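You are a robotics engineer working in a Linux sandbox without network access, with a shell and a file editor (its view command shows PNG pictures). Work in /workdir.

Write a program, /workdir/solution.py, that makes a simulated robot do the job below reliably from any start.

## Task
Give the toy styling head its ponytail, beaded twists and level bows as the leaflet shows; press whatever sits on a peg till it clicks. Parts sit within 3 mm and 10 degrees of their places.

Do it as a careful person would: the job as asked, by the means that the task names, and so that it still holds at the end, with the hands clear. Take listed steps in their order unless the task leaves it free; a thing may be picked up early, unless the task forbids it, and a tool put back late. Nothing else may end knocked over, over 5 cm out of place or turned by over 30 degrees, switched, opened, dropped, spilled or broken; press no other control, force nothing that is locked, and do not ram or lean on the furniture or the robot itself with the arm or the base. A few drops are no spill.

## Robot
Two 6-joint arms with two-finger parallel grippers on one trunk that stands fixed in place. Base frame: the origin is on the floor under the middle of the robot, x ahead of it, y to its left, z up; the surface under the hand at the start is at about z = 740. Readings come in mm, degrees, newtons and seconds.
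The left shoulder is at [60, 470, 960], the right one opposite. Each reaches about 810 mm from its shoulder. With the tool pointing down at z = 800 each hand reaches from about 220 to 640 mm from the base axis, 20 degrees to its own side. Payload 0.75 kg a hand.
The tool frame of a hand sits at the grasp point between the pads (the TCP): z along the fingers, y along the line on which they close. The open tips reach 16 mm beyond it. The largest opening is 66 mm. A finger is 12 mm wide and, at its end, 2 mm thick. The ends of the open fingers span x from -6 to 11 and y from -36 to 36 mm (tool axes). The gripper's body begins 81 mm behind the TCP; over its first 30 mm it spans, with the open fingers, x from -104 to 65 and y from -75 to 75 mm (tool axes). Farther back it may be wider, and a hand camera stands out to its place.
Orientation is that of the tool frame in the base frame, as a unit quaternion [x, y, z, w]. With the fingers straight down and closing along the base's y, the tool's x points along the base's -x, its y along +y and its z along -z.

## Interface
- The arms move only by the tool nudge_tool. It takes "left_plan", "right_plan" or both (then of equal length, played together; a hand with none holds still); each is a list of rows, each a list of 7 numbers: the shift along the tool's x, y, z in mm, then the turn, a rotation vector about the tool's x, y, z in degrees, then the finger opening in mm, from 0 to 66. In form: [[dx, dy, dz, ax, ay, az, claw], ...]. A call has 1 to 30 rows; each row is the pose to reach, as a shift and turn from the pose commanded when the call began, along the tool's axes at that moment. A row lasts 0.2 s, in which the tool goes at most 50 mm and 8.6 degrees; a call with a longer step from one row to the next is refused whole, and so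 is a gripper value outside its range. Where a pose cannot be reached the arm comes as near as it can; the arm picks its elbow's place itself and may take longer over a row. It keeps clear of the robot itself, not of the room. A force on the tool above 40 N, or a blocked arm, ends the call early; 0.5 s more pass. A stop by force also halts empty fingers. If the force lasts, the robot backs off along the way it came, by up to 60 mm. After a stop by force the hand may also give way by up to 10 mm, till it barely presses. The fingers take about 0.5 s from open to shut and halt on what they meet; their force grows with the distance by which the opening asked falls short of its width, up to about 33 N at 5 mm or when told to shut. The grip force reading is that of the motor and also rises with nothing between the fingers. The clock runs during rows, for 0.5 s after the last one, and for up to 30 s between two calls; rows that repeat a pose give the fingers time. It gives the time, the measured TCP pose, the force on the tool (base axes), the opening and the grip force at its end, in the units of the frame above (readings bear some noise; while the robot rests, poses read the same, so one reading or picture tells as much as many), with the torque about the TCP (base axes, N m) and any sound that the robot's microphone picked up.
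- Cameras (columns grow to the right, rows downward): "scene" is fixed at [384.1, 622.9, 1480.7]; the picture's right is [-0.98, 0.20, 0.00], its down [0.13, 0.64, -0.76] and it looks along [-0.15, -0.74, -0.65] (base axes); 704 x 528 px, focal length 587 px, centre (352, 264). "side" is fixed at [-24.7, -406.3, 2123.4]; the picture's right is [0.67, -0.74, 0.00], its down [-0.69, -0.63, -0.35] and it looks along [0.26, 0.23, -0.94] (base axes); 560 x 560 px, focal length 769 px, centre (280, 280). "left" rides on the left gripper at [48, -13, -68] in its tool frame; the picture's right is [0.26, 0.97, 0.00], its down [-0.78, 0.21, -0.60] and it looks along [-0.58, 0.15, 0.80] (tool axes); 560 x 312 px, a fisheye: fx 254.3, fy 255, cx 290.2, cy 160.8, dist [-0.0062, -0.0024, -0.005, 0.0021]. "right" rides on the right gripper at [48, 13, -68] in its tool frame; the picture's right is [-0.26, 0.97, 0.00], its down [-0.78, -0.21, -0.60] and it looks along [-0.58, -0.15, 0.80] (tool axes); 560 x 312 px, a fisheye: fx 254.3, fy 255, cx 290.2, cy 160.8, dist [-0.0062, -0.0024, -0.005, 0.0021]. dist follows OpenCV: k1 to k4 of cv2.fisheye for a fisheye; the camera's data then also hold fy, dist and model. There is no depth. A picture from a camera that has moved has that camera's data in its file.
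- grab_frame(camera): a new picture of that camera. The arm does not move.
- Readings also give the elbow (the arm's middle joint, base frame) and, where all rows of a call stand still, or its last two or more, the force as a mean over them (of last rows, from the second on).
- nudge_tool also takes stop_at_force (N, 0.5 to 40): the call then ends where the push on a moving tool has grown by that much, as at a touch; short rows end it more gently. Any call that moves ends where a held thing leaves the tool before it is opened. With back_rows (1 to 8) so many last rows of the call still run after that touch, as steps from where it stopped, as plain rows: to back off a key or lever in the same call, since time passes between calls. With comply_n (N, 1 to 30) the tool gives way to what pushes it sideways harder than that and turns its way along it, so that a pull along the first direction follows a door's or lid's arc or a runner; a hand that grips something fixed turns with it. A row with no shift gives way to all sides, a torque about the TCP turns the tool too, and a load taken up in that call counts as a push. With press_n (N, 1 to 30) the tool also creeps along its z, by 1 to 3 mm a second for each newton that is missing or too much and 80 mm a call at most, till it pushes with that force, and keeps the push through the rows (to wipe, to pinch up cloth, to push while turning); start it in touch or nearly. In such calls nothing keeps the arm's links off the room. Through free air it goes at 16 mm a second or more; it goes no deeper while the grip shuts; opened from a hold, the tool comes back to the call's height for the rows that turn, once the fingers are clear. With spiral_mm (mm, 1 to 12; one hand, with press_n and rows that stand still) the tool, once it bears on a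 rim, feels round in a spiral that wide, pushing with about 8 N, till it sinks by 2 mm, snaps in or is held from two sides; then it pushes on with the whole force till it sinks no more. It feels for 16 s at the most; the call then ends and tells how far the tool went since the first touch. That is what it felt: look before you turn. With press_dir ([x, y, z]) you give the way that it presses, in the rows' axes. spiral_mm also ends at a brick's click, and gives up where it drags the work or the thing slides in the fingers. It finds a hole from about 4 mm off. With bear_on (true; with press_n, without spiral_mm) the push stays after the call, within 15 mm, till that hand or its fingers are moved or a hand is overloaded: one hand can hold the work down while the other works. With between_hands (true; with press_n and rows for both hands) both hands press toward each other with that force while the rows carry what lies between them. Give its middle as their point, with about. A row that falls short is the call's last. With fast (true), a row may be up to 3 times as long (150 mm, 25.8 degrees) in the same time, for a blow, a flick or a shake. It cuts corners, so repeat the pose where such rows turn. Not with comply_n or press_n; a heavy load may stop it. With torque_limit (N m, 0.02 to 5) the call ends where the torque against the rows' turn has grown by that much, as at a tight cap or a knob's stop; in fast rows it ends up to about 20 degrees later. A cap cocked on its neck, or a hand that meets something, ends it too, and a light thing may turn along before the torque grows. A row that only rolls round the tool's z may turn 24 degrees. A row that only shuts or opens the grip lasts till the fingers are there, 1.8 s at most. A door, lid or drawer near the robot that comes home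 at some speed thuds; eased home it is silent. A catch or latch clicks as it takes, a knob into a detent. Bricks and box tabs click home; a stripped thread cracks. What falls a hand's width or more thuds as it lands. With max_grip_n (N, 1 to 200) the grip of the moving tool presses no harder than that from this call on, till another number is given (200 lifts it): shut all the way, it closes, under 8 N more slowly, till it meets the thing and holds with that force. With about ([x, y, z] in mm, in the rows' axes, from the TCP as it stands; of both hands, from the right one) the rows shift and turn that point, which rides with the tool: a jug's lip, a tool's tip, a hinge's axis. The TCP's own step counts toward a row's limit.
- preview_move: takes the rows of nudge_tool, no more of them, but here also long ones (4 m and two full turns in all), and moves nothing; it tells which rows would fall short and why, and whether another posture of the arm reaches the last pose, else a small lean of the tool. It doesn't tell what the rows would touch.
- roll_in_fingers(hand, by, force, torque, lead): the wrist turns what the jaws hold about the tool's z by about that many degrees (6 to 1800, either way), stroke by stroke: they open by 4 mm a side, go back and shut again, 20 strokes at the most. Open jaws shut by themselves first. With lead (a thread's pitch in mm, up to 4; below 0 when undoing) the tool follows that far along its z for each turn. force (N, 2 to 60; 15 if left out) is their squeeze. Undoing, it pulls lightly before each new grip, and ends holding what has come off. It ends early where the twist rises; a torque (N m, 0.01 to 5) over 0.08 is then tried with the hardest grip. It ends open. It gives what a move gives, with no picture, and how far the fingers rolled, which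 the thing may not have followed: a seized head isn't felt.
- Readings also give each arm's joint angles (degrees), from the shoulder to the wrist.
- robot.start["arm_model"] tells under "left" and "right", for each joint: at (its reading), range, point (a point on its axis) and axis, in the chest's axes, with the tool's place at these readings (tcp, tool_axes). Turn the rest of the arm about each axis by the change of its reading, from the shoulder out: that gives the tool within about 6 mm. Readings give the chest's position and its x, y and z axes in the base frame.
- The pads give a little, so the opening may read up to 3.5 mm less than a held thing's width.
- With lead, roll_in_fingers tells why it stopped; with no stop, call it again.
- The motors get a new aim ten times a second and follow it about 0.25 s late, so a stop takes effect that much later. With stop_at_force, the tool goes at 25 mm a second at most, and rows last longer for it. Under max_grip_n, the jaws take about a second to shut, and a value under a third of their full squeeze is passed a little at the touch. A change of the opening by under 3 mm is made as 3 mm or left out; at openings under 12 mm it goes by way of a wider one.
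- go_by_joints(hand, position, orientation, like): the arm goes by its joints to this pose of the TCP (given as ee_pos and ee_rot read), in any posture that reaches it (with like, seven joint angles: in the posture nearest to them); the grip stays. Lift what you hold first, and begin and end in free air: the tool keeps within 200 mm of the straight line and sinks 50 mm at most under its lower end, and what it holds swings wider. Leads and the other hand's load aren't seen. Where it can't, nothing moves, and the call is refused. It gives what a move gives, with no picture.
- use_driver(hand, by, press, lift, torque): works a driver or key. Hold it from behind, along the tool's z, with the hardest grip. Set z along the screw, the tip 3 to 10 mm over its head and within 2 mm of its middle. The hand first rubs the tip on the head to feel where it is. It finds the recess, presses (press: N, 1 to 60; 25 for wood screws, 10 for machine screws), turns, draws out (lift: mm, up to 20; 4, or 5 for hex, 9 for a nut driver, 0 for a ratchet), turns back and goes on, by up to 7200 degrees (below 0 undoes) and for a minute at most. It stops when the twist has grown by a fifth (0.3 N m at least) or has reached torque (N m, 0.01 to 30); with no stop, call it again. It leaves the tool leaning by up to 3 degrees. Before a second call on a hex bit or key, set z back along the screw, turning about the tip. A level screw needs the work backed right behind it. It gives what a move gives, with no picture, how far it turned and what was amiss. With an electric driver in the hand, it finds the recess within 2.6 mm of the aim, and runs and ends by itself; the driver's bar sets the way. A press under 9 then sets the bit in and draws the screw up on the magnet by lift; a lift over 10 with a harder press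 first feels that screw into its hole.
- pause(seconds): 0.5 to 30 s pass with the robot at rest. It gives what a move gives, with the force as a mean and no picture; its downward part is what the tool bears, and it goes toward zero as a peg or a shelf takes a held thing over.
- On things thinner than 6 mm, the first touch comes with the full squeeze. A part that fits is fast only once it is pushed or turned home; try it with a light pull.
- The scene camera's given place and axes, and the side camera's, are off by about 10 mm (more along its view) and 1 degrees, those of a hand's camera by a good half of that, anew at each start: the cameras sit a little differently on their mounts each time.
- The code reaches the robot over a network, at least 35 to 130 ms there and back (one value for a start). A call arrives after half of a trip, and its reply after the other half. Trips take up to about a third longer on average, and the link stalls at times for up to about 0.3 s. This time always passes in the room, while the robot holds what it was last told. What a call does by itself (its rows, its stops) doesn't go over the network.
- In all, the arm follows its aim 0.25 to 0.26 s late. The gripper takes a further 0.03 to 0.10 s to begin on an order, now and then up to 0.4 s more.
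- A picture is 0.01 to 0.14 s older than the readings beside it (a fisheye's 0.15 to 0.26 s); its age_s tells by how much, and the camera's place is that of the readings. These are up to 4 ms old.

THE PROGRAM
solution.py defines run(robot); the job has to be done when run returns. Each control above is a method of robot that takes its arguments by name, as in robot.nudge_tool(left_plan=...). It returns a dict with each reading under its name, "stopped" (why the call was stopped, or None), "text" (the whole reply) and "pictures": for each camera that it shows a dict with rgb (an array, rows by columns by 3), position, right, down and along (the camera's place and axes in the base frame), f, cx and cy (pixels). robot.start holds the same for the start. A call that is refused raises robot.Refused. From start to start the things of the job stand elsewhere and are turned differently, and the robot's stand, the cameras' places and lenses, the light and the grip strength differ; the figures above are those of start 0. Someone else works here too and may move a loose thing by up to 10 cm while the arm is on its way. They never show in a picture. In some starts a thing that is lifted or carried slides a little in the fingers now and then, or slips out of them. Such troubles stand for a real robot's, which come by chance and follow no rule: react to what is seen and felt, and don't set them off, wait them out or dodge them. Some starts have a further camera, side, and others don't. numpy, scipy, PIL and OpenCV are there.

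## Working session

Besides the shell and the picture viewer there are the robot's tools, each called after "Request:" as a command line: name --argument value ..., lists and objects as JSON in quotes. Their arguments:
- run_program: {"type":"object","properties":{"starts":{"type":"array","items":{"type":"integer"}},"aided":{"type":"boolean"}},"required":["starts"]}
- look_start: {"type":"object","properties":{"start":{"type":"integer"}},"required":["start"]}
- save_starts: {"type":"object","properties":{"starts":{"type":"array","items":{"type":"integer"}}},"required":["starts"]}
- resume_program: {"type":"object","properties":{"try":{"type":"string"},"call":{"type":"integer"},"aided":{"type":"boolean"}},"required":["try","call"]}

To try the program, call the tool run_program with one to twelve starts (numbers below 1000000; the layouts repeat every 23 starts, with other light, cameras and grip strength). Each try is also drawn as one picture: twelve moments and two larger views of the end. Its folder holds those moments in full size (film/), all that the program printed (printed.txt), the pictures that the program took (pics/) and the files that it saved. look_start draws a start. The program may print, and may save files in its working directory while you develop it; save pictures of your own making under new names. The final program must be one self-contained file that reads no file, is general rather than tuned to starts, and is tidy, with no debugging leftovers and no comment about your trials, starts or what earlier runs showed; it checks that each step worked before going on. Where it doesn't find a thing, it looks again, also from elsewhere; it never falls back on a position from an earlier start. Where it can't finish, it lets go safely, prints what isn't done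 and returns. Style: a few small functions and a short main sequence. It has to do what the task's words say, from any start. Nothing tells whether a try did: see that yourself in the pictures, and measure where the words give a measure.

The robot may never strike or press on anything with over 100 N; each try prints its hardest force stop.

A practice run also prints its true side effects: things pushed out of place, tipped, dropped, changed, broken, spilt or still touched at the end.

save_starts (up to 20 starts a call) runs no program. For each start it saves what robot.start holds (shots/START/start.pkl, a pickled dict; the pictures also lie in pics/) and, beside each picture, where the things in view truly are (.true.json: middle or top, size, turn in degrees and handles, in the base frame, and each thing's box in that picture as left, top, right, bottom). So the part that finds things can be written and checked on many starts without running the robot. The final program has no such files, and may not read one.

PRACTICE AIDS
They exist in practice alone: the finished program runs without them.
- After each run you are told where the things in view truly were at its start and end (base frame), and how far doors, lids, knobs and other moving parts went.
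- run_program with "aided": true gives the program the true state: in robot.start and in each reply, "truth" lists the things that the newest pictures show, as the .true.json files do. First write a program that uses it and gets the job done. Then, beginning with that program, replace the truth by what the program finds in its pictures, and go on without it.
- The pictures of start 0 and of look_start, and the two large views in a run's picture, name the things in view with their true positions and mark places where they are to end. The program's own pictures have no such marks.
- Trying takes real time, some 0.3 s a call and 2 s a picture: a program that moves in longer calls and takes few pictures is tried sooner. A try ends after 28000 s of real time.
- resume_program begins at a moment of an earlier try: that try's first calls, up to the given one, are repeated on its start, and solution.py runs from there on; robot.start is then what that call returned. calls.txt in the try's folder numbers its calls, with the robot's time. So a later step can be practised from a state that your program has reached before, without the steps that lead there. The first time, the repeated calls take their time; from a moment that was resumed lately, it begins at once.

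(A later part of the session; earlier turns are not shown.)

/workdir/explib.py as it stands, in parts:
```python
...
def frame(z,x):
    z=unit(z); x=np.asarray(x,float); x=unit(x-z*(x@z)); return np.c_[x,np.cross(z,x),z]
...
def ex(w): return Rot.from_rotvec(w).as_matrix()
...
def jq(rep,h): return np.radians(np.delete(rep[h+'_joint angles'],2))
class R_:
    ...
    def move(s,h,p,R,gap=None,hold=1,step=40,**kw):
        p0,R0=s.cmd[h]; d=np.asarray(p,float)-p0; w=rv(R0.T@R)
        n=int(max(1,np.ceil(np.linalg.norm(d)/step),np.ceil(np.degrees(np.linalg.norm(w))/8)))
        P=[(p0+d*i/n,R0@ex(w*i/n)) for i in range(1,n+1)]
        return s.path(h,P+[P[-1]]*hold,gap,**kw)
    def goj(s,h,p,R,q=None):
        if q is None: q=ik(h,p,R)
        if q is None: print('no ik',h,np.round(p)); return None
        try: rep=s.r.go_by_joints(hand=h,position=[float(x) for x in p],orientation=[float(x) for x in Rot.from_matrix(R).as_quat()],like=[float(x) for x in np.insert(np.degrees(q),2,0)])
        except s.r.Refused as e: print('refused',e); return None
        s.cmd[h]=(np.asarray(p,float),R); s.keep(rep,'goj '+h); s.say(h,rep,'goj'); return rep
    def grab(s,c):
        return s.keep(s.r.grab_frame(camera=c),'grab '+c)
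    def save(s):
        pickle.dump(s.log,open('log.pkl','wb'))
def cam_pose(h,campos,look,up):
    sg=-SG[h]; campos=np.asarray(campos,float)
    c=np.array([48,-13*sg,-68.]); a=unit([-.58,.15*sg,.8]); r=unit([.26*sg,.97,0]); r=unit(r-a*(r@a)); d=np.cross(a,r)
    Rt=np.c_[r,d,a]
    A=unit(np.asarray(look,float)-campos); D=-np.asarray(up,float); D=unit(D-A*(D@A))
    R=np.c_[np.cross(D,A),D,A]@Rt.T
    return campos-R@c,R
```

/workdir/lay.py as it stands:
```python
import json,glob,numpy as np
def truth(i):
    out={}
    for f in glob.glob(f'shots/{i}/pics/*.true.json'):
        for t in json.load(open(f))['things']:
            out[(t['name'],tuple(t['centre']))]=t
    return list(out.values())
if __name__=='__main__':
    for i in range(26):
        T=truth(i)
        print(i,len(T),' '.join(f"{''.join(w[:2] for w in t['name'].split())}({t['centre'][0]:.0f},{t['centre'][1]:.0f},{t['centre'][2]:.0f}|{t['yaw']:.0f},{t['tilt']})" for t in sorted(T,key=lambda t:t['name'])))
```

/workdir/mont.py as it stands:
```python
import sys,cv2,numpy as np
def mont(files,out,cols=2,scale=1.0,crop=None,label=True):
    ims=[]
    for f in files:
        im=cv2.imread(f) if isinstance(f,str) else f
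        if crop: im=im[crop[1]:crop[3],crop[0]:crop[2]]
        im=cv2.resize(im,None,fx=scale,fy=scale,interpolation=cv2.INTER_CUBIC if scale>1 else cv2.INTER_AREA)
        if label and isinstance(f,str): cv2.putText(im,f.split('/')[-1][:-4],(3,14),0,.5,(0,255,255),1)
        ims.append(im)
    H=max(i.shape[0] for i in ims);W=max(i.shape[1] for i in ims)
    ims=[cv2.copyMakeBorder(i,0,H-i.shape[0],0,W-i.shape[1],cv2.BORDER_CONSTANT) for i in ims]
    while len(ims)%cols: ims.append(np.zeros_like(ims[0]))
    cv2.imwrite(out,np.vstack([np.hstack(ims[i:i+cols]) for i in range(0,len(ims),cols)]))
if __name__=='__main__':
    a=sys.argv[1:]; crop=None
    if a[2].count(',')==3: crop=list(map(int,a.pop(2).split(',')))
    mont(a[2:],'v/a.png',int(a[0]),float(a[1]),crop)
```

Request:
run_program --starts '[0]'

```text
start 0: the program ran to its end; ended at 217 s after 217 calls; force stops 0; side effects: none; picture: runs/005_start0/film.png
truly, at the start (base frame, mm): pink toy scrunchie middle [296.0, -195.0, 747.0], turned -14.0 degrees; yellow ponytail ring middle [496.0, 11.0, 746.0], turned 81.0 degrees; white hair bead middle [263.0, -292.0, 748.0], turned 105.0 degrees; purple hair bead middle [262.0, 87.0, 748.0], turned -123.0 degrees; white hair bead middle [310.0, 126.0, 748.0], turned 135.0 degrees; purple hair bead middle [237.0, -44.0, 748.0], turned 88.0 degrees; ponytail stem middle [479.0, -156.0, 751.0], turned -60.0 degrees; curly hair puff middle [384.0, -245.0, 763.0], turned -83.0 degrees; pink banded hair twist middle [365.0, 158.0, 750.0], turned -110.0 degrees; pink ball bobble middle [435.0, 192.0, 751.0], turned 39.0 degrees; blue banded hair twist middle [430.0, -347.0, 750.0], turned -166.0 degrees; blue ball bobble middle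 [348.0, -4.0, 751.0], turned 139.0 degrees; green toy bow middle [523.0, 153.0, 748.0], turned -62.0 degrees; green toy bow middle [356.0, -359.0, 748.0], turned 78.0 degrees
truly, at the end (base frame, mm): pink toy scrunchie middle [296.0, -195.0, 747.0], turned -14.0 degrees; yellow ponytail ring middle [496.0, 11.0, 746.0], turned 81.0 degrees; white hair bead middle [263.0, -292.0, 748.0], turned 105.0 degrees; purple hair bead middle [262.0, 87.0, 748.0], turned -123.0 degrees; white hair bead middle [310.0, 126.0, 748.0], turned 135.0 degrees; purple hair bead middle [237.0, -44.0, 748.0], turned 88.0 degrees; ponytail stem middle [479.0, -156.0, 751.0], turned -60.0 degrees; curly hair puff middle [384.0, -245.0, 763.0], turned -83.0 degrees; pink banded hair twist middle [365.0, 158.0, 750.0], turned -110.0 degrees; pink ball bobble middle [435.0, 192.0, 751.0], turned 39.0 degrees; blue banded hair twist middle [430.0, -347.0, 750.0], turned -166.0 degrees; blue ball bobble middle [348.0, -4.0, 751.0], turned 139.0 degrees; green toy bow middle [523.0, 153.0, 748.0], turned -62.0 degrees; green toy bow middle [356.0, -359.0, 748.0], turned 78.0 degrees; leaflet middle [635.0, -236.0, 873.0], turned -90.0 degrees; floral chest drawer middle [348.0, 497.0, 780.0], turned -87.0 degrees
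15.2] [-1.5  1.3  0.1] F [11.6, 13.4, 2.4] gap 66.0 0.1 stop None []
198 move right [ 377. -122. 1000.] err [ -0.3   1.1 -15.4] [-1.5  1.3  0.1] F [11.3, 12.6, 2.8] gap 66.0 0.1 stop None []
199 move right [ 377. -123. 1000.] err [ -1.    1.1 -14.8] [-1.5  1.3  0.1] F [11.7, 12.8, 2.4] gap 66.0 0.0 stop None []
200 move right [ 377. -123. 1002.] err [ -0.6   0.7 -16.4] [-1.5  1.3  0.1] F [5.7, 6.5, -1.1] gap 66.0 0.1 stop None []
201 move right [ 377. -123. 1003.] err [ -0.8   0.3 -17.8] [-1.6  1.4  0.1] F [4.0, 5.2, -3.8] gap 66.0 0.1 stop None []
202 move right [ 377. -123. 1004.] err [ -1.4  -0.2 -18.7] [-1.6  1.4  0.1] F [4.8, 4.8, -1.9] gap 66.0 0.1 stop None []
203 move right [ 377. -123. 1006.] err [ -1.8  -0.7 -19.9] [-1.8  1.6  0.1] F [1.4, 0.6, -6.3] gap 66.0 0.1 stop None []
204 move right [ 377. -123. 1008.] err [ -1.3  -0.4 -19.1] [-1.8  1.6  0.1] F [-0.1, -0.2, -5.4] gap 66.0 0.1 stop None []
205 move right [ 377. -123. 1009.] err [ -1.7  -0.6 -20.1] [-1.8  1.6  0.1] F [-0.2, 1.2, -6.0] gap 66.0 0.1 stop None []
206 move right [ 377. -123. 1010.] err [ -1.7  -0.4 -20.2] [-1.8  1.6  0.1] F [1.7, 1.7, -5.7] gap 66.0 0.0 stop None []
207 move right [ 377. -123. 1012.] err [ -1.1  -0.1 -19.1] [-1.7  1.5  0.1] F [0.7, -0.8, -6.2] gap 66.0 0.1 stop None []
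208 move right [ 377. -123. 1010.] err [ -1.1  -0.1 -17.6] [-1.7  1.5  0.1] F [5.3, 5.5, -2.5] gap 66.0 0.0 stop None []
209 move right [ 377. -123. 1009.] err [ -0.7   0.3 -16.2] [-1.6  1.4  0.1] F [10.3, 11.2, 1.1] gap 66.0 0.0 stop None []
210 move right [ 377. -123. 1008.] err [ -0.4   0.6 -15.2] [-1.5  1.3  0.1] F [10.6, 12.7, 2.4] gap 66.0 0.1 stop None []
211 move right [ 377. -123. 1006.] err [ -0.3   0.8 -14.2] [-1.4  1.3  0.1] F [11.2, 12.5, 3.3] gap 66.0 0.0 stop None []
212 move right [ 377. -123. 1004.] err [ -0.1   1.  -13.7] [-1.4  1.3  0.1] F [9.4, 11.2, 2.7] gap 66.0 0.1 stop None []
213 move right [ 377. -123. 1003.] err [ -0.8   0.2 -15.2] [-1.5  1.3  0.1] F [9.1, 11.4, 0.8] gap 66.0 0.0 stop None []
214 move right [ 377. -123. 1002.] err [ -0.4   0.4 -14.6] [-1.4  1.1  0.1] F [10.5, 12.2, 2.9] gap 66.0 0.2 stop None []
215 move right [ 377. -123. 1000.] err [ -0.5   0.9 -14. ] [-1.3  1.1  0.1] F [9.6, 11.6, 2.8] gap 66.0 0.1 stop None []
216 move right [ 377. -123.  998.] err [ -0.4   1.  -12.9] [-1.3  1.1  0.1] F [9.5, 10.6, 2.3] gap 66.0 0.1 stop None []
217 move right [ 377. -123.  997.] err [ -0.7   0.7 -13.8] [-1.4  1.1  0.1] F [10.2, 11.9, 2.7] gap 66.0 0.1 stop None []
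```

```bash
cd /workdir; cut -c1-130 runs/005_start0/printed.txt | sed -n '1,14p;160,185p'; ls runs/005_start0/pics/*.png | wc -l; python3 mont.py 3 0.95 $(ls runs/005_start0/pics/*_right.png | tail -n +2 | head -21)
```

```text
1 goj left [ 250.  330. 1100.] err [ 1.5 -2.7 -3.5] [ 0.2  0.5 -0.2] F [5.1, -4.3, 3.5] gap 66.0 0.1 stop None []
2 goj right [ 307.  -90. 1063.] err [  1.2   1.6 -13.6] [-1.2  0.7 -0.7] F [3.4, 13.9, 1.3] gap 66.0 0.0 stop None []
3 move right [341. -92. 976.] err [-2.   1.2 -2.6] [-0.   0.2 -0.2] F [-0.6, 1.8, 4.9] gap 66.0 0.1 stop None []
5 move right [ 307.  -90. 1063.] err [  0.9   0.3 -17.5] [-2.1  0.6 -0. ] F [1.0, 1.2, -6.3] gap 66.0 0.2 stop None []
6 goj right [ 271. -143. 1068.] err [ 0.8  2.1 -9.3] [-1.2  0.6 -0.2] F [3.3, 10.6, 0.6] gap 66.0 0.1 stop None []
7 move right [ 308. -145.  984.] err [-2.8 -0.3 -2.2] [-0.4  0.4 -0.2] F [0.5, 1.5, 4.0] gap 66.0 0.1 stop None []
9 move right [ 271. -143. 1068.] err [  0.1  -0.8 -13.9] [-1.8  0.4 -0. ] F [-0.4, 1.5, -5.1] gap 66.0 0.0 stop None []
10 goj right [ 233.  -77. 1019.] err [-0.7 -3.1 -7. ] [-0.8  0.8  0.1] F [1.1, -11.0, -0.9] gap 66.0 0.0 stop None []
11 move right [275. -93. 948.] err [-0.6 -0.8 -2.8] [-0.3  0.5  0. ] F [-1.1, 0.4, 3.1] gap 66.0 0.1 stop None []
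13 move right [ 233.  -77. 1019.] err [  0.9  -1.8 -16.2] [-2.2  0.3  0.2] F [0.6, 0.5, -5.6] gap 66.0 0.1 stop None []
14 goj right [ 335.  -86. 1098.] err [ 0.4 -0.3 -7.1] [-1.   0.3 -0.3] F [-6.2, -14.4, -6.8] gap 66.0 0.1 stop None []
15 move right [ 358. -100. 1006.] err [ -1.2   1.4 -14.4] [-1.7  0.8  0. ] F [5.9, 14.2, 1.4] gap 66.0 0.0 stop None []
17 move right [ 335.  -86. 1098.] err [ 0.1 -1.9 -6.3] [-0.7  0.5 -0.3] F [-6.9, -15.9, -7.5] gap 66.0 0.0 stop None []
18 goj right [ 402. -130. 1082.] err [  2.8   1.3 -15.4] [-1.8  1.2 -0.7] F [12.6, 14.6, 6.2] gap 66.0 0.1 stop None []
195 move right [ 377. -117. 1000.] err [ -0.7   1.8 -15.9] [-1.5  1.3  0.1] F [10.5, 12.7, 2.3] gap 66.0 0.1 stop None []
196 move right [ 377. -118. 1000.] err [ -0.6   0.9 -15.9] [-1.5  1.3  0.1] F [11.6, 13.0, 2.3] gap 66.0 0.2 stop None []
197 move right [ 377. -120. 1000.] err [ -1.    1.3 -15.2] [-1.5  1.3  0.1] F [11.6, 13.4, 2.4] gap 66.0 0.1 stop None []
198 move right [ 377. -122. 1000.] err [ -0.3   1.1 -15.4] [-1.5  1.3  0.1] F [11.3, 12.6, 2.8] gap 66.0 0.1 stop None []
199 move right [ 377. -123. 1000.] err [ -1.    1.1 -14.8] [-1.5  1.3  0.1] F [11.7, 12.8, 2.4] gap 66.0 0.0 stop None []
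200 move right [ 377. -123. 1002.] err [ -0.6   0.7 -16.4] [-1.5  1.3  0.1] F [5.7, 6.5, -1.1] gap 66.0 0.1 stop None []
201 move right [ 377. -123. 1003.] err [ -0.8   0.3 -17.8] [-1.6  1.4  0.1] F [4.0, 5.2, -3.8] gap 66.0 0.1 stop None []
202 move right [ 377. -123. 1004.] err [ -1.4  -0.2 -18.7] [-1.6  1.4  0.1] F [4.8, 4.8, -1.9] gap 66.0 0.1 stop None []
203 move right [ 377. -123. 1006.] err [ -1.8  -0.7 -19.9] [-1.8  1.6  0.1] F [1.4, 0.6, -6.3] gap 66.0 0.1 stop None []
204 move right [ 377. -123. 1008.] err [ -1.3  -0.4 -19.1] [-1.8  1.6  0.1] F [-0.1, -0.2, -5.4] gap 66.0 0.1 stop None []
205 move right [ 377. -123. 1009.] err [ -1.7  -0.6 -20.1] [-1.8  1.6  0.1] F [-0.2, 1.2, -6.0] gap 66.0 0.1 stop None []
206 move right [ 377. -123. 1010.] err [ -1.7  -0.4 -20.2] [-1.8  1.6  0.1] F [1.7, 1.7, -5.7] gap 66.0 0.0 stop None []
207 move right [ 377. -123. 1012.] err [ -1.1  -0.1 -19.1] [-1.7  1.5  0.1] F [0.7, -0.8, -6.2] gap 66.0 0.1 stop None []
208 move right [ 377. -123. 1010.] err [ -1.1  -0.1 -17.6] [-1.7  1.5  0.1] F [5.3, 5.5, -2.5] gap 66.0 0.0 stop None []
209 move right [ 377. -123. 1009.] err [ -0.7   0.3 -16.2] [-1.6  1.4  0.1] F [10.3, 11.2, 1.1] gap 66.0 0.0 stop None []
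210 move right [ 377. -123. 1008.] err [ -0.4   0.6 -15.2] [-1.5  1.3  0.1] F [10.6, 12.7, 2.4] gap 66.0 0.1 stop None []
211 move right [ 377. -123. 1006.] err [ -0.3   0.8 -14.2] [-1.4  1.3  0.1] F [11.2, 12.5, 3.3] gap 66.0 0.0 stop None []
212 move right [ 377. -123. 1004.] err [ -0.1   1.  -13.7] [-1.4  1.3  0.1] F [9.4, 11.2, 2.7] gap 66.0 0.1 stop None []
213 move right [ 377. -123. 1003.] err [ -0.8   0.2 -15.2] [-1.5  1.3  0.1] F [9.1, 11.4, 0.8] gap 66.0 0.0 stop None []
214 move right [ 377. -123. 1002.] err [ -0.4   0.4 -14.6] [-1.4  1.1  0.1] F [10.5, 12.2, 2.9] gap 66.0 0.2 stop None []
215 move right [ 377. -123. 1000.] err [ -0.5   0.9 -14. ] [-1.3  1.1  0.1] F [9.6, 11.6, 2.8] gap 66.0 0.1 stop None []
216 move right [ 377. -123.  998.] err [ -0.4   1.  -12.9] [-1.3  1.1  0.1] F [9.5, 10.6, 2.3] gap 66.0 0.1 stop None []
217 move right [ 377. -123.  997.] err [ -0.7   0.7 -13.8] [-1.4  1.1  0.1] F [10.2, 11.9, 2.7] gap 66.0 0.1 stop None []
44
```

View /workdir/v/a.png

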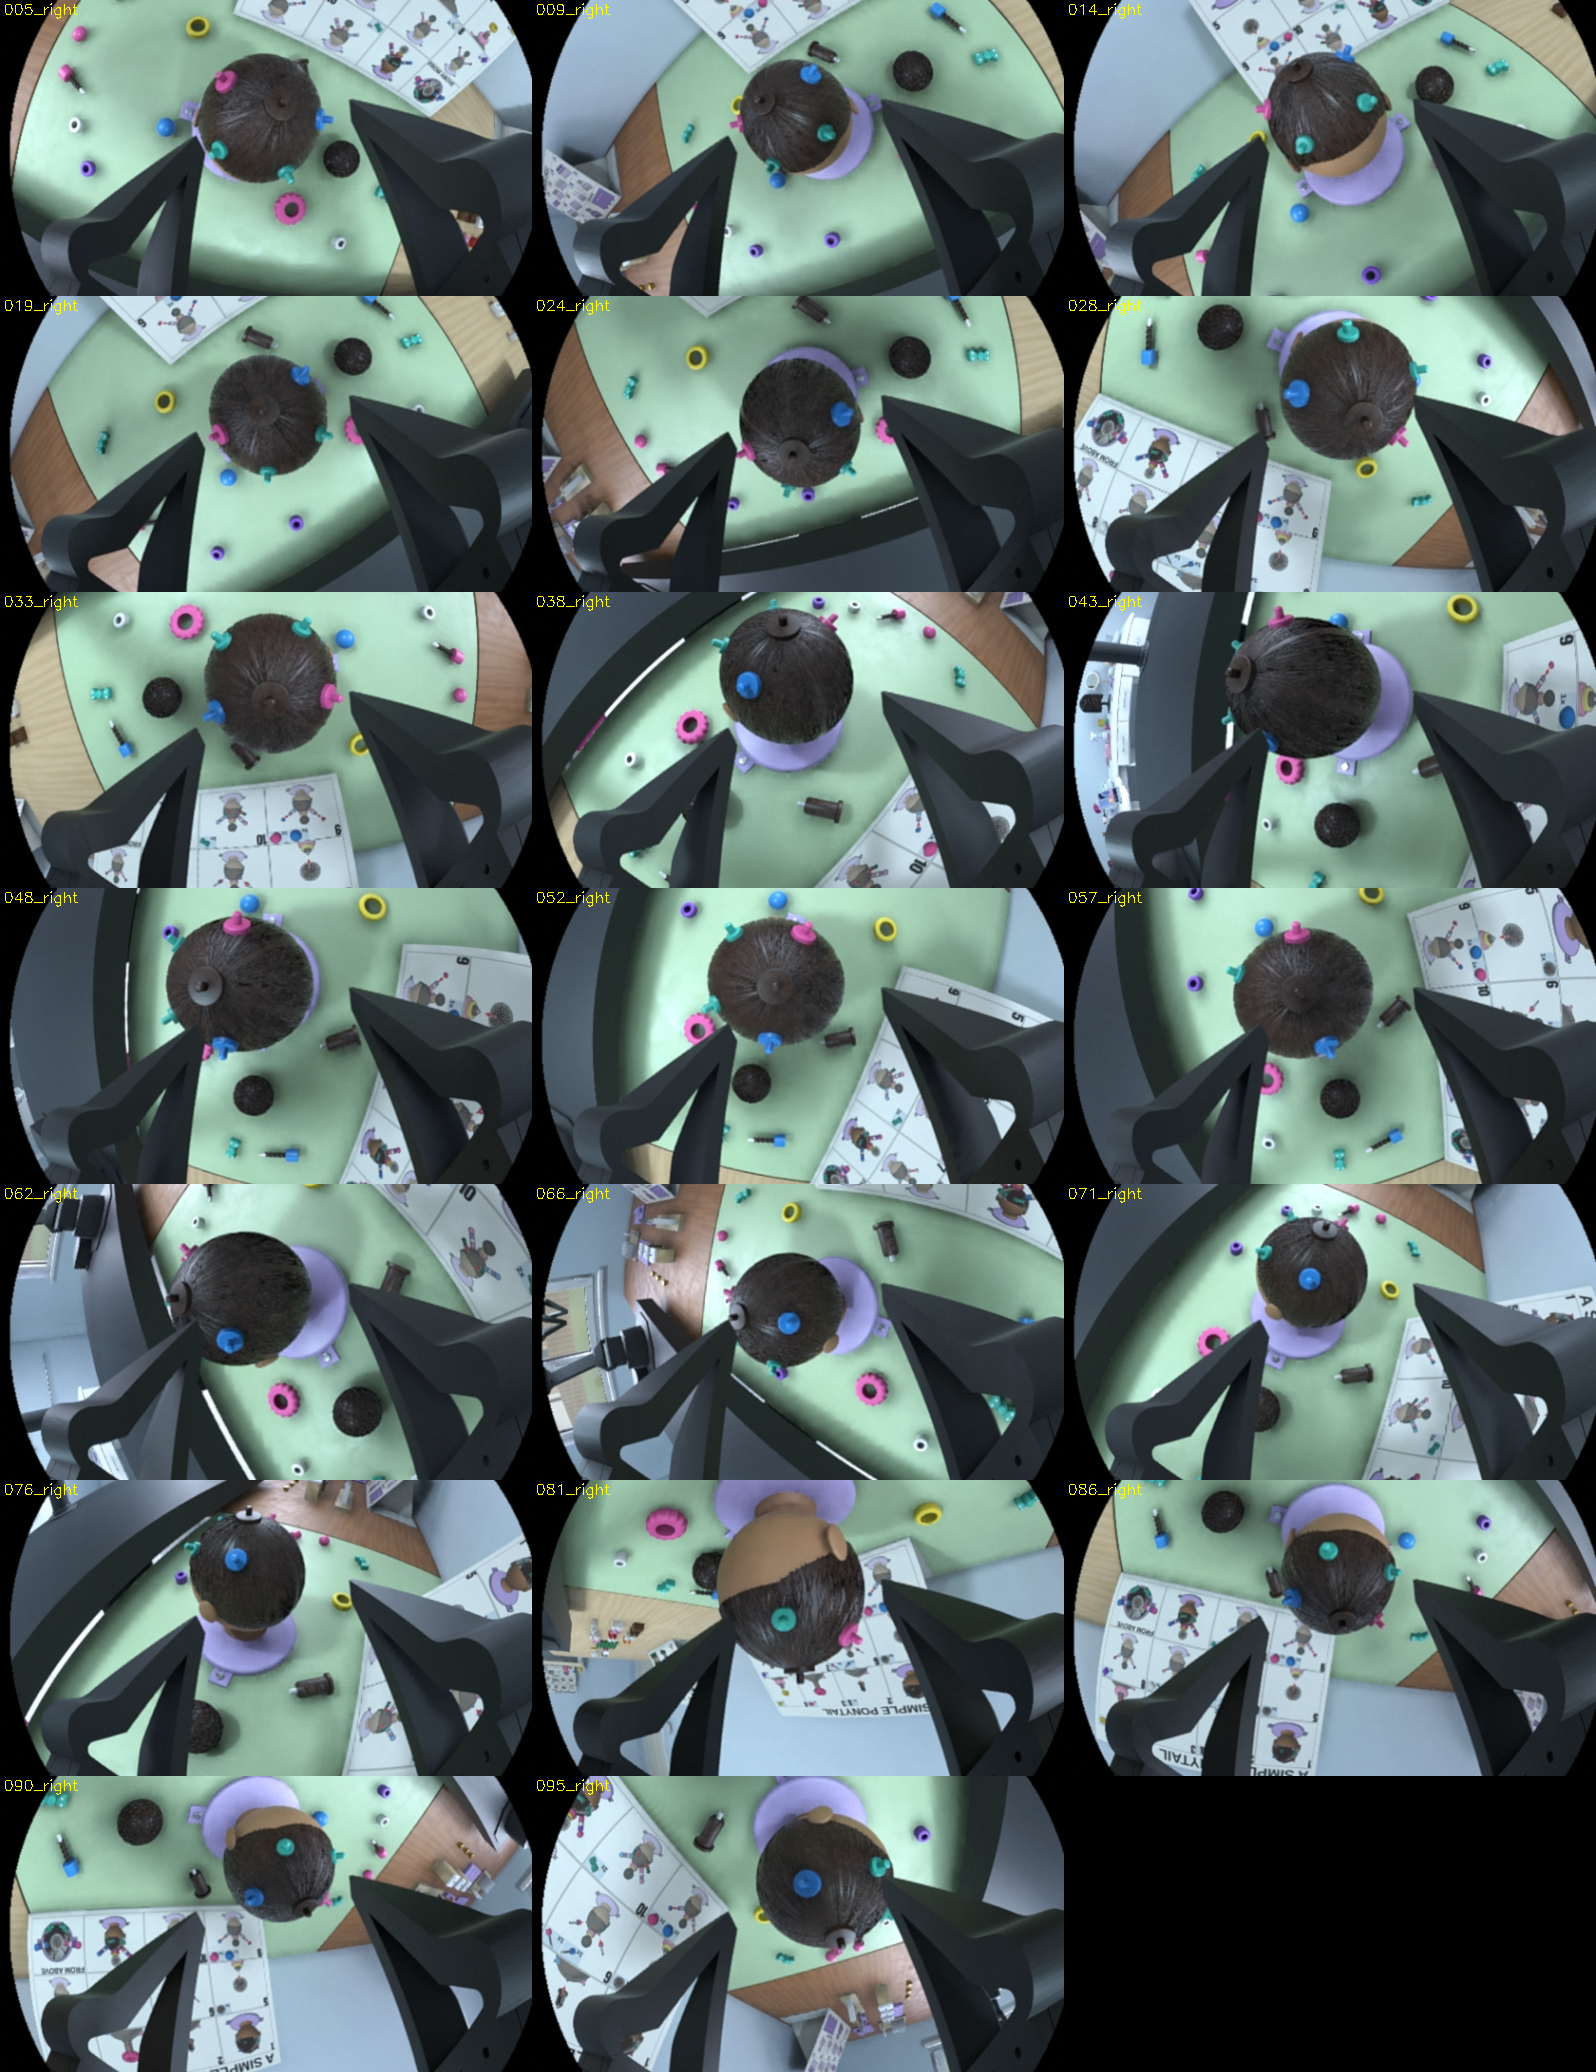

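```bash
cd /workdir; cat > an.py <<'E'
from explib import *
from scipy.optimize import least_squares
import json,glob
from lay import truth
F,FY,CX,CY=254.3,255.0,290.2,160.8; K=np.array([-0.0062,-0.0024,-0.005,0.0021])
def projc(X,intr=None):
    f,fy,cx,cy=intr if intr is not None else (F,FY,CX,CY)
    r=np.hypot(X[...,0],X[...,1])+1e-9; t=np.arctan2(r,X[...,2]); t2=t*t
    td=t*(1+t2*(K[0]+t2*(K[1]+t2*(K[2]+t2*K[3]))))
    return np.stack([cx+f*td*X[...,0]/r,cy+fy*td*X[...,1]/r],-1)
def proj(X,c,R,intr=None): return projc((np.asarray(X,float)-c)@R,intr)
def camof(P): return np.array(P['position']),Rot.from_matrix(np.c_[P['right'],P['down'],P['along']]).as_matrix()
def pics(run):
    L=pickle.load(open(f'runs/{run}/log.pkl','rb')); out=[]
    for i,e in enumerate(L):
        if e['tag'].startswith('grab'):
            h=e['tag'][5:]; out.append(dict(i=i,h=h,P=e['rep']['pictures'][h],last=e['last'],cmd=e['cmd'],truth=e['rep'].get('truth')))
    return out
E
cat > t2.py <<'E'
from an import *
import colorsys
for i in range(0,26,2):
    s=pickle.load(open(f'shots/{i}/start.pkl','rb'))
    for h in ['right']:
        im=s['pictures'][h]['rgb']; hsv=cv2.cvtColor(im,cv2.COLOR_RGB2HSV_FULL)
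        o=[]
        for t in json.load(open(f'shots/{i}/pics/000_{h}.true.json'))['things']:
            if 'box' in t and any(k in t['name'] for k in('bobble','ring','purple','bow','scrun')):
                l,tp,r,b=t['box']
                if l<0 or tp<0: continue
                p=hsv[tp:b,l:r].reshape(-1,3).astype(float); k=np.argsort(-p[:,1]*np.sqrt(p[:,2]))[:len(p)//4]
                o.append(t['name'][:6]+str(np.median(p[k],0).astype(int)))
        print(i,h,' '.join(sorted(o)))
E
python3 t2.py
python3 -c "
from mont import *
import pickle
ims=[pickle.load(open(f'shots/{i}/start.pkl','rb'))['pictures']['right' if i%2 else 'left']['rgb'][:230,60:500,::-1] for i in range(24)]
mont(ims,'v/a.png',4,0.9)"
```

```text
0 right blue b[148 186 241] green [127 152 203] pink b[226 124 194] pink t[226 130 219] purple[181 128 206] purple[182 133 231] yellow[ 43 148 170]
2 right blue b[151 193 133] green [125 149 156] green [125 152 112] pink b[228 130 173] pink t[227 128 188] purple[181 131 154] purple[182 138 161]
4 right blue b[147 172 228] green [123 148 198] pink t[229 122 237] purple[186 130 206] purple[186 138 163]
6 right blue b[149 176 223] green [126 141  87] green [128 152 189] pink t[222 119 219] purple[182 138 203] purple[182 140 186] yellow[ 45 124 163]
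8 right blue b[149 192 209] green [126 151 145] pink b[226 125 193] pink t[226 130 177] purple[181 143 148] purple[181 145 145] yellow[ 43 146 149]
10 right blue b[150 179 226] green [125 143 161] green [126 148 175] pink b[229 123 212] pink t[229 134 191] purple[182 138 166] purple[183 134 220]
12 right green [125 160 173] green [126 158 153] pink t[225 128 192] purple[180 138 162] purple[181 132 205]
14 right blue b[150 196 206] green [127 152 146]
16 right blue b[150 193 190] green [128 151 156] pink b[223 128 169] pink t[222 125 170] purple[180 143 160]
18 right blue b[148 181 240] green [127 150 193] purple[179 135 203]
20 right blue b[148 189 201] green [123 150 186] pink b[238 126 218] pink t[226 123 179] purple[181 138 131] purple[190 119 188] yellow[ 42 152 203]
22 right blue b[149 179 219] green [124 150 160] green [150 187 184] pink t[230 131 161] purple[182 141 166] purple[183 140 184]
24 right blue b[143 160 248] green [121 142 219] pink t[227 109 253] purple[188 127 220] yellow[ 42 149 254]
```

View /workdir/v/a.png

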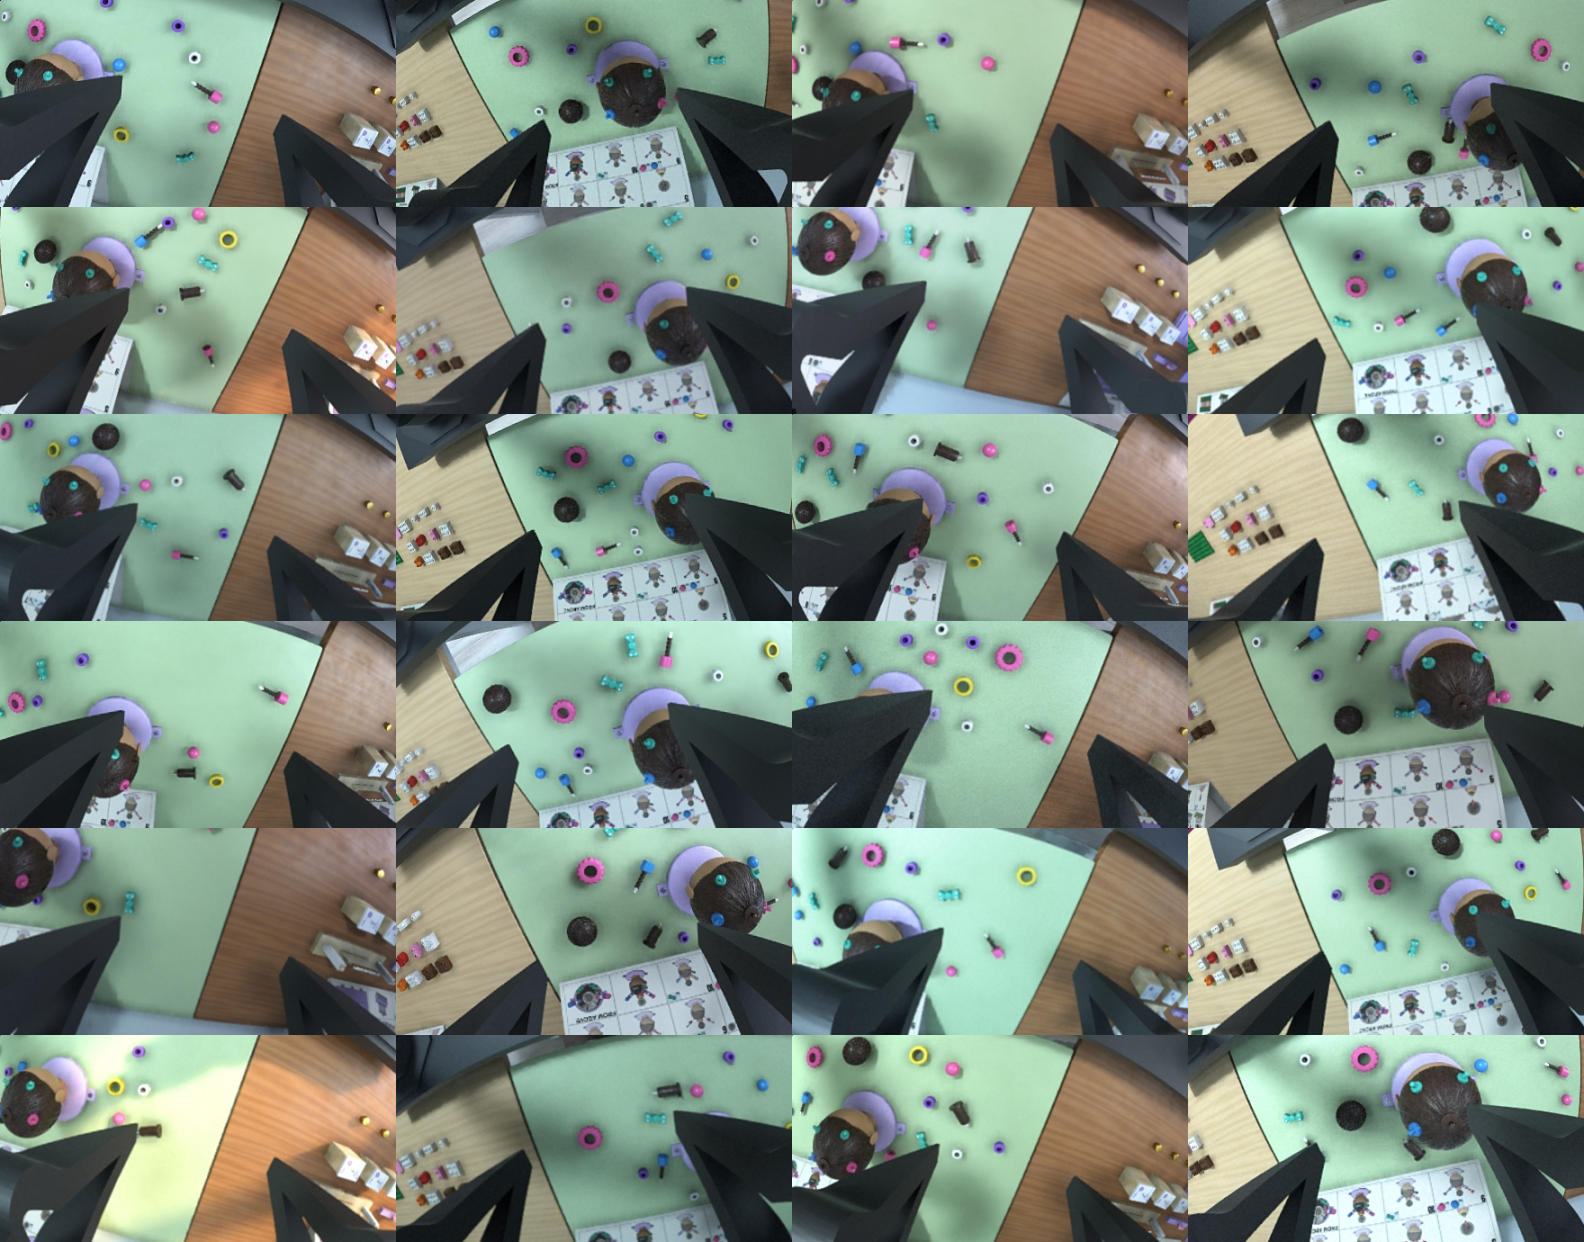

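```bash
cd /workdir; cat >> an.py <<'E'
from scipy import ndimage as ndi
def raysof(uv,intr=None):
    f,fy,cx,cy=intr if intr is not None else (F,FY,CX,CY)
    x=(uv[...,0]-cx)/f; y=(uv[...,1]-cy)/fy; td=np.hypot(x,y)+1e-9; t=td.copy()
    for _ in range(6):
        t2=t*t; t=td/(1+t2*(K[0]+t2*(K[1]+t2*(K[2]+t2*K[3]))))
    return np.stack([np.sin(t)*x/td,np.sin(t)*y/td,np.cos(t)],-1)
HUE={'blue':(140,162),'green':(115,136),'pink':(212,245),'purple':(172,196),'yellow':(33,52)}
def blobs(im):
    hsv=cv2.cvtColor(im,cv2.COLOR_RGB2HSV_FULL).astype(int); out=[]
    for c,(a,b) in HUE.items():
        m=(hsv[...,0]>=a)&(hsv[...,0]<=b)&(hsv[...,1]>(95 if c in('purple','yellow','green','blue') else 65))&(hsv[...,2]>55)
        m=ndi.binary_fill_holes(ndi.binary_closing(m)); lab,n=ndi.label(m)
        for k in range(1,n+1):
            v,u=np.nonzero(lab==k)
            if len(u)>25 and v.min()>1 and v.max()<310: out.append((c,np.array([u.mean(),v.mean()]),len(u)))
    return out
E
cat > t3.py <<'E'
from an import *
V=pics('005_start0'); V=[v for v in V if v['h']!='scene']
T=[(t['name'].split()[0],np.array(t['centre']),t['size']) for t in truth(0) if t['name'].split()[0] in HUE and 'twist' not in t['name']]
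res=[]
for v in V:
    c,R=camof(v['P']); B=blobs(v['P']['rgb']); x=np.zeros(6)
    for gate in (35,15,6,3):
        M=[]
        for col,X,sz in T:
            u=proj(X,c+x[:3],ex(x[3:])@R); cand=[b for b in B if b[0]==col and np.linalg.norm(b[1]-u)<gate and .4<b[2]/(.78*sz[0]*sz[1]*(254/np.linalg.norm(X-c))**2)<1.6]
            if cand: M.append((X,min(cand,key=lambda b:np.linalg.norm(b[1]-u))[1]))
        if len(M)<2: break
        Xs=np.array([m[0] for m in M]);U=np.array([m[1] for m in M])
        r=least_squares(lambda x:np.r_[(proj(Xs,c+x[:3],ex(x[3:])@R)-U).ravel(),x[:3]/20,x[3:]/.1],x,loss='soft_l1'); x=r.x
    v['c']=c+x[:3]; v['R']=ex(x[3:])@R; v['M']=M; v['B']=B
    print(v['i'],v['h'],len(M),np.round(np.sqrt(np.mean(r.fun[:-6]**2)),2),np.round(x[:3],1),np.round(np.degrees(x[3:]),1),np.round(np.degrees(jq(v['last'],v['h']))))
pickle.dump(V,open('v5.pkl','wb'))
E
python3 t3.py
```

```text
3 right 6 0.78 [-6.1  9.4  7.8] [-0.3 -0.2  0.8] [  69.   15.   96.  -46.   63. -129.]
7 right 5 0.18 [-5.3 -0.9  4.3] [0.3 0.2 0.8] [ 73.   4. 113. -53.  63. -61.]
11 right 4 0.4 [-1.  -4.3  7.2] [0.4 1.8 0.9] [ 84.  28.  95. -61.  88. -48.]
15 right 6 0.34 [-3.8  0.2  4.3] [ 0.7 -0.1  1.1] [ 64.  26.  72. -32.  88. -91.]
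19 right 6 0.21 [-2.8 -2.8  6.1] [ 1.4 -1.2  0.8] [  48.   23.   75.  -10.   78. -121.]
23 right 3 0.04 [-4.6 -2.8  2.1] [ 1.7 -0.1  0.7] [43. 24. 75.  8. 84.  0.]
27 right 5 0.61 [-5.9  7.5  5.8] [0.8 0.1 0.6] [45. 33. 60. 10. 95. 39.]
31 right 4 0.09 [-2.5  1.5  7.7] [ 1.4 -1.3 -0.3] [21. 43. 64. 49. 96. 47.]
35 right 3 0.36 [-15.   -8.2  10.1] [ 3.1 -3.7 -1.7] [ 26.  46.  56.  40.  94. 100.]
39 right 4 0.72 [-4.8  4.9  8.2] [ 1.3 -1.6  0.4] [ 35.  32.  68.  24.  80. 101.]
43 right 4 0.4 [2.3 5.7 7.4] [1.3 0.1 0.6] [41. 18. 85. 16. 65. 92.]
47 right 3 0.2 [-7.2  6.8 10. ] [ 0.9 -1.9  0.5] [ 43.  10.  98.  10.  48. 126.]
51 right 1 0.2 [0. 0. 0.] [0. 0. 0.] [ 22.  24.  95.  50.  63. 117.]
55 right 6 0.18 [ 2.6 -5.3  5.5] [ 0.8 -1.7 -0.7] [ 22.   4. 117.  51.  41. 145.]
59 right 6 0.6 [ 9.4 -5.4  0.8] [ 1.5 -0.4  0.2] [ 11.  17. 106.  65.  75.  27.]
63 right 4 0.14 [ 0.9 -3.9  2.3] [ 0.9 -1.2 -0.8] [ 6. 35. 96. 72. 89. 28.]
67 right 4 0.49 [-11.5   6.6  -4.8] [0.3 0.4 0.9] [ 75.  42.  69. -42.  88. 111.]
71 right 3 0.09 [-9.2  3.   4.2] [ 0.6 -0.3  0.6] [ 55.   3. 103.  -5.  60.  19.]
75 right 5 0.66 [-6.4 -1.9  6.7] [ 0.7 -0.4 -0.2] [ 40.  -8. 121.  19.  45.  -6.]
79 right 4 0.91 [-25.5  -4.6 -17.7] [ 3.2 -2.7 -1.9] [ 35.  12.  98.  17.  62. -56.]
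86 left 1 0.91 [0. 0. 0.] [0. 0. 0.] [  33.   39.   74.   52.   63. -121.]
90 left 1 0.91 [0. 0. 0.] [0. 0. 0.] [41. 42. 63. 51. 67.  1.]
94 left 3 0.48 [10.7 -8.7 -9. ] [3.2 2.1 0.7] [52. 33. 70. 29. 51. 47.]
98 left 2 0.02 [-1.9  0.6  1.3] [ 0.3  0.9 -1.4] [ 46.  33.  69.  40.  49. 104.]
102 left 2 0.02 [-1.7  1.8 -0.4] [ 0.6  1.1 -1.4] [ 50.  38.  64.  30.  50. 113.]
106 left 3 0.15 [-4.3  8.3  7.2] [-1.7  0.6 -1.3] [ 41.  51.  44.  44.  68. 139.]
110 left 6 0.21 [ 1.3  7.  -0.2] [ 0.3  1.8 -0.7] [ 58.  39.  50.   6.  60. 142.]
114 left 5 0.28 [ 1.3  6.2 -3.6] [ 0.8  1.7 -0.3] [ 59.  38.  60.   1.  49. 146.]
118 left 4 1.13 [ 2.4  3.1 14.9] [-2.3  0.  -0.4] [ 37.  46.  75.  77.  54. 140.]
122 left 3 0.03 [-1.5  6.7  4. ] [-3.1  0.2 -0.4] [34. 43. 78. 81. 57. 97.]
126 left 3 0.04 [-2.5  7.5  6.1] [-2.9  0.  -0.6] [ 31.  45.  70.  76.  65. 100.]
130 left 2 0.04 [2.8 7.4 5.6] [-2.7 -0.7 -1.5] [33. 54. 54. 74. 76. 60.]
134 left 3 0.1 [3.4 5.1 1.7] [-0.3  1.2 -1.3] [46. 47. 47. 38. 68. 71.]
138 left 4 0.3 [11.1  6.   6.9] [0.9 1.8 1.6] [ 81.  50.  52. -42.  71.  68.]
142 left 3 0.13 [1.6 3.9 1.2] [ 0.5 -0.8  2. ] [ 84.  42.  70. -57.  71.   2.]
146 left 2 0.03 [ 0.2 -4.9 -1.5] [0.7 0.6 2.9] [ 70.  20.  97. -42.  37. -16.]
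150 left 3 0.05 [-1.1  4.7  0.7] [-0.1  0.4  0.9] [ 68.  33.  70. -28.  56. -64.]
154 left 5 0.41 [11.2 10.1 -2. ] [0.1 1.2 2.2] [  78.   38.   78.  -67.   49. -121.]
158 left 4 0.78 [ 60.1  -0.8 -15.3] [-1.5 13.9 -1.1] [39. 37. 86. 83. 47. 76.]
```

```bash
cd /workdir; cat > e3.py <<'E'
HC=np.array([400,-110,840.])
def run(robot):
    s=R_(robot)
    D=frame([0,0,-1],[-1,0,0])
    s.goj('left',[250,330,1100],D)
    h='right'
    s.goj(h,[300,-280,900],D)
    for g in (66,45,22,10,0):
        s.move(h,[300,-280,900],D,gap=g,hold=5); s.grab(h)
    s.gap[h]=66
    def near(h,X,R,d=28):
        X=np.array(X,float)
        s.move(h,[*s.cmd[h][0][:2],max(860,s.cmd[h][0][2])],s.cmd[h][1],hold=0)
        s.move(h,[*(X-R[:,2]*d)[:2],860],R,hold=0)
        s.move(h,X-R[:,2]*d+[0,0,8],R); s.grab(h)
    near(h,[263,-292,756],D)
    near(h,[296,-195,756],frame([0,0,-1],[0,1,0]))
    near(h,[356,-359,756],D)
    near(h,[430,-347,760],frame([0,0,-1],[0,-1,0]))
    near(h,[430,-347,760],frame([0,0,-1],[1,0,0]))
    near(h,[384,-245,787],frame([0,0,-1],[0,-1,0]))
    s.move(h,[384,-245,980],frame([0,0,-1],[0,-1,0]))
    s.move(h,[400,-110,945],frame([0,0,-1],[0,-1,0])); s.grab(h)
    s.move(h,[400,-110,945],D); s.grab(h)
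    s.move(h,[400,-110,1000],D)
    s.goj(h,[250,-330,1100],D)
    h='left'
    s.goj(h,[300,150,900],D)
    near(h,[365,158,760],D)
    near(h,[365,158,760],frame([0,0,-1],[0,1,0]))
    near(h,[435,192,760],D)
    near(h,[523,153,756],frame([.3,0,-1],[-1,0,0]))
    near(h,[262,87,756],D)
    near(h,[496,11,756],frame([.2,-.4,-1],[0,1,0]),35)
    s.move(h,[300,150,900],D)
    # leaflet
    for y,z in((-60,870),(-180,870)):
        p,R=cam_pose(h,[500,y+30,z+120],[635,y-20,z],[0,0,-1])
        if s.goj(h,[350,100,1050],D): 
            if s.goj(h,p+[-30,0,50],R): s.move(h,p,R); s.grab(h); s.move(h,p+[-30,0,50],R)
    s.goj(h,[250,330,1100],D)
    h='right'
    for y,z in((-170,920),(-170,830),(-300,920),(-300,830),(-390,860)):
        X=np.array([540+(z-740)*.73,y,z]); p,R=cam_pose(h,X+np.array([-.7,0,.7])*140,X,[0,0,-1])
        if s.goj(h,p+[-30,0,50],R): s.move(h,p,R); s.grab(h); s.move(h,p+[-30,0,50],R)
    s.save()
E
cat explib.py e3.py > solution.py
```

```text
(no output)
```

Request:
run_program --starts '[23]'

```text
start 23: the program ran to its end; ended at 107 s after 88 calls; force stops 0; side effects: none; picture: runs/006_start23/film.png
truly, at the start (base frame, mm): pink toy scrunchie middle [296.0, -195.0, 747.0], turned -14.0 degrees; yellow ponytail ring middle [496.0, 11.0, 746.0], turned 81.0 degrees; white hair bead middle [262.0, -292.0, 748.0], turned 105.0 degrees; purple hair bead middle [262.0, 87.0, 748.0], turned -123.0 degrees; white hair bead middle [310.0, 126.0, 748.0], turned 135.0 degrees; purple hair bead middle [237.0, -44.0, 748.0], turned 88.0 degrees; ponytail stem middle [479.0, -156.0, 751.0], turned -60.0 degrees; curly hair puff middle [384.0, -246.0, 763.0], turned -83.0 degrees; pink banded hair twist middle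 [365.0, 158.0, 750.0], turned -110.0 degrees; pink ball bobble middle [435.0, 192.0, 751.0], turned 39.0 degrees; blue banded hair twist middle [429.0, -347.0, 750.0], turned -166.0 degrees; blue ball bobble middle [348.0, -4.0, 751.0], turned 139.0 degrees; green toy bow middle [523.0, 153.0, 748.0], turned -62.0 degrees; green toy bow middle [355.0, -359.0, 748.0], turned 78.0 degrees; leaflet middle [635.0, -236.0, 873.0], turned -90.0 degrees
truly, at the end (base frame, mm): pink toy scrunchie middle [296.0, -195.0, 747.0], turned -14.0 degrees; yellow ponytail ring middle [496.0, 11.0, 746.0], turned 81.0 degrees; white hair bead middle [262.0, -292.0, 748.0], turned 105.0 degrees; purple hair bead middle [262.0, 87.0, 748.0], turned -123.0 degrees; white hair bead middle [310.0, 126.0, 748.0], turned 135.0 degrees; purple hair bead middle [237.0, -44.0, 748.0], turned 88.0 degrees; ponytail stem middle [479.0, -156.0, 751.0], turned -60.0 degrees; curly hair puff middle [384.0, -246.0, 763.0], turned -83.0 degrees; pink banded hair twist middle [365.0, 158.0, 750.0], turned -110.0 degrees; pink ball bobble middle [435.0, 192.0, 751.0], turned 39.0 degrees; blue banded hair twist middle [429.0, -347.0, 750.0], turned -166.0 degrees; blue ball bobble middle [348.0, -4.0, 751.0], turned 139.0 degrees; green toy bow middle [523.0, 153.0, 748.0], turned -62.0 degrees; green toy bow middle [355.0, -359.0, 748.0], turned 78.0 degrees; leaflet middle [635.0, -236.0, 873.0], turned -90.0 degrees; floral chest drawer middle [348.0, 497.0, 780.0], turned -87.0 degrees
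 F [4.8, -10.4, -4.1] gap 66.0 0.1 stop None []
63 move left [262.  87. 792.] err [-1.8  0.4 -3.7] [ 0.5  0.  -0.2] F [0.2, -1.3, 3.4] gap 66.0 0.1 stop None []
65 move left [262.  87. 860.] err [ -4.6   6.1 -20.3] [ 1.8  0.8 -0.2] F [-0.2, -0.9, -5.8] gap 66.0 0.0 stop None []
66 move left [490.  24. 860.] err [ -3.5   3.6 -10.6] [1.  0.7 0.3] F [-10.4, 10.7, 0.3] gap 66.0 0.0 stop None []
67 move left [490.  24. 796.] err [-2.9  2.7 -7.2] [0.8 0.6 0.2] F [0.6, -0.7, 4.0] gap 66.0 0.0 stop None []
69 move left [300. 150. 900.] err [  0.3   1.6 -11.9] [1.5 0.8 0.1] F [7.0, -8.6, -3.6] gap 66.0 0.0 stop None []
70 goj left [ 350.  100. 1050.] err [-1.6 -0.1 -7.7] [1.  0.5 0. ] F [-8.6, 10.0, -6.0] gap 66.0 0.1 stop None []
no ik left [530. -52. 985.]
71 goj left [ 350.  100. 1050.] err [-1.8 -0.1 -6.8] [1.1 0.5 0. ] F [-8.2, 11.3, -6.4] gap 66.0 0.0 stop None []
no ik left [ 530. -172.  985.]
72 goj left [ 250.  330. 1100.] err [ 1.1 -1.8 -3.7] [0.7 0.7 0. ] F [5.3, -4.5, 4.0] gap 66.0 0.1 stop None []
no ik right [ 602. -171. 1008.]
73 goj right [ 537. -171.  918.] err [-5.5 -0.8 -8.8] [-1.   1.3  0.1] F [-13.7, -8.8, -0.5] gap 66.0 0.2 stop None []
74 move right [ 567. -171.  868.] err [ -6.9  -1.4 -10.1] [-0.9  1.2 -0. ] F [-12.9, -7.3, 1.1] gap 66.0 0.0 stop None []
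76 move right [ 537. -171.  918.] err [ -1.1  -3.1 -24.7] [-1.1  1.8  0.1] F [17.3, 11.7, -1.9] gap 66.0 0.1 stop None []
77 goj right [ 602. -301. 1008.] err [ -0.4  -3.7 -13. ] [-0.6  1.5 -0.5] F [-16.0, -4.4, -6.7] gap 66.0 0.0 stop None []
78 move right [ 632. -301.  958.] err [ -5.6  -1.  -10.1] [-0.6  1.5 -0.1] F [-19.9, -5.9, -3.2] gap 66.0 0.0 stop None []
80 move right [ 602. -301. 1008.] err [ -0.2  -1.7 -21.9] [-0.6  1.8 -0. ] F [23.1, 6.9, 3.1] gap 66.0 0.1 stop None []
81 goj right [ 537. -301.  918.] err [ -1.9  -1.8 -17.2] [-0.6  2.2  0.1] F [15.9, 4.7, -0.9] gap 66.0 0.0 stop None []
82 move right [ 567. -301.  868.] err [-5.2 -0.4 -9.4] [-0.4  1.4 -0.1] F [-12.9, -3.7, 1.5] gap 66.0 0.0 stop None []
84 move right [ 537. -301.  918.] err [ -1.7  -0.8 -16.5] [-0.5  1.7 -0. ] F [13.8, 5.0, -2.2] gap 66.0 0.1 stop None []
85 goj right [ 558. -391.  948.] err [ -3.6  -4.  -21.8] [-0.5  2.6 -0.6] F [1.0, -0.7, -5.6] gap 66.0 0.1 stop None []
86 move right [ 588. -391.  898.] err [ -6.6   0.5 -10.2] [-0.3  1.4  0. ] F [-13.3, -2.1, 0.6] gap 66.0 0.0 stop None []
88 move right [ 558. -391.  948.] err [  0.9  -2.4 -19.5] [-0.3  1.9  0.1] F [15.3, 2.2, -1.4] gap 66.0 0.1 stop None []
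```

```bash
cd /workdir; P=$(ls runs/006_start23/pics/*.png | grep -v 000_); python3 mont.py 4 1.7 170,30,410,230 $(echo "$P" | sed -n '1p;3p;5,19p'); python3 -c "
from mont import *
import glob
f=sorted(glob.glob('runs/006_start23/pics/*_right.png'))[-4:]
mont([cv2.imread(x)[::-1,::-1][60:,100:460] for x in f],'v/b.png',2,1.8)"
```

```text
(no output)
```

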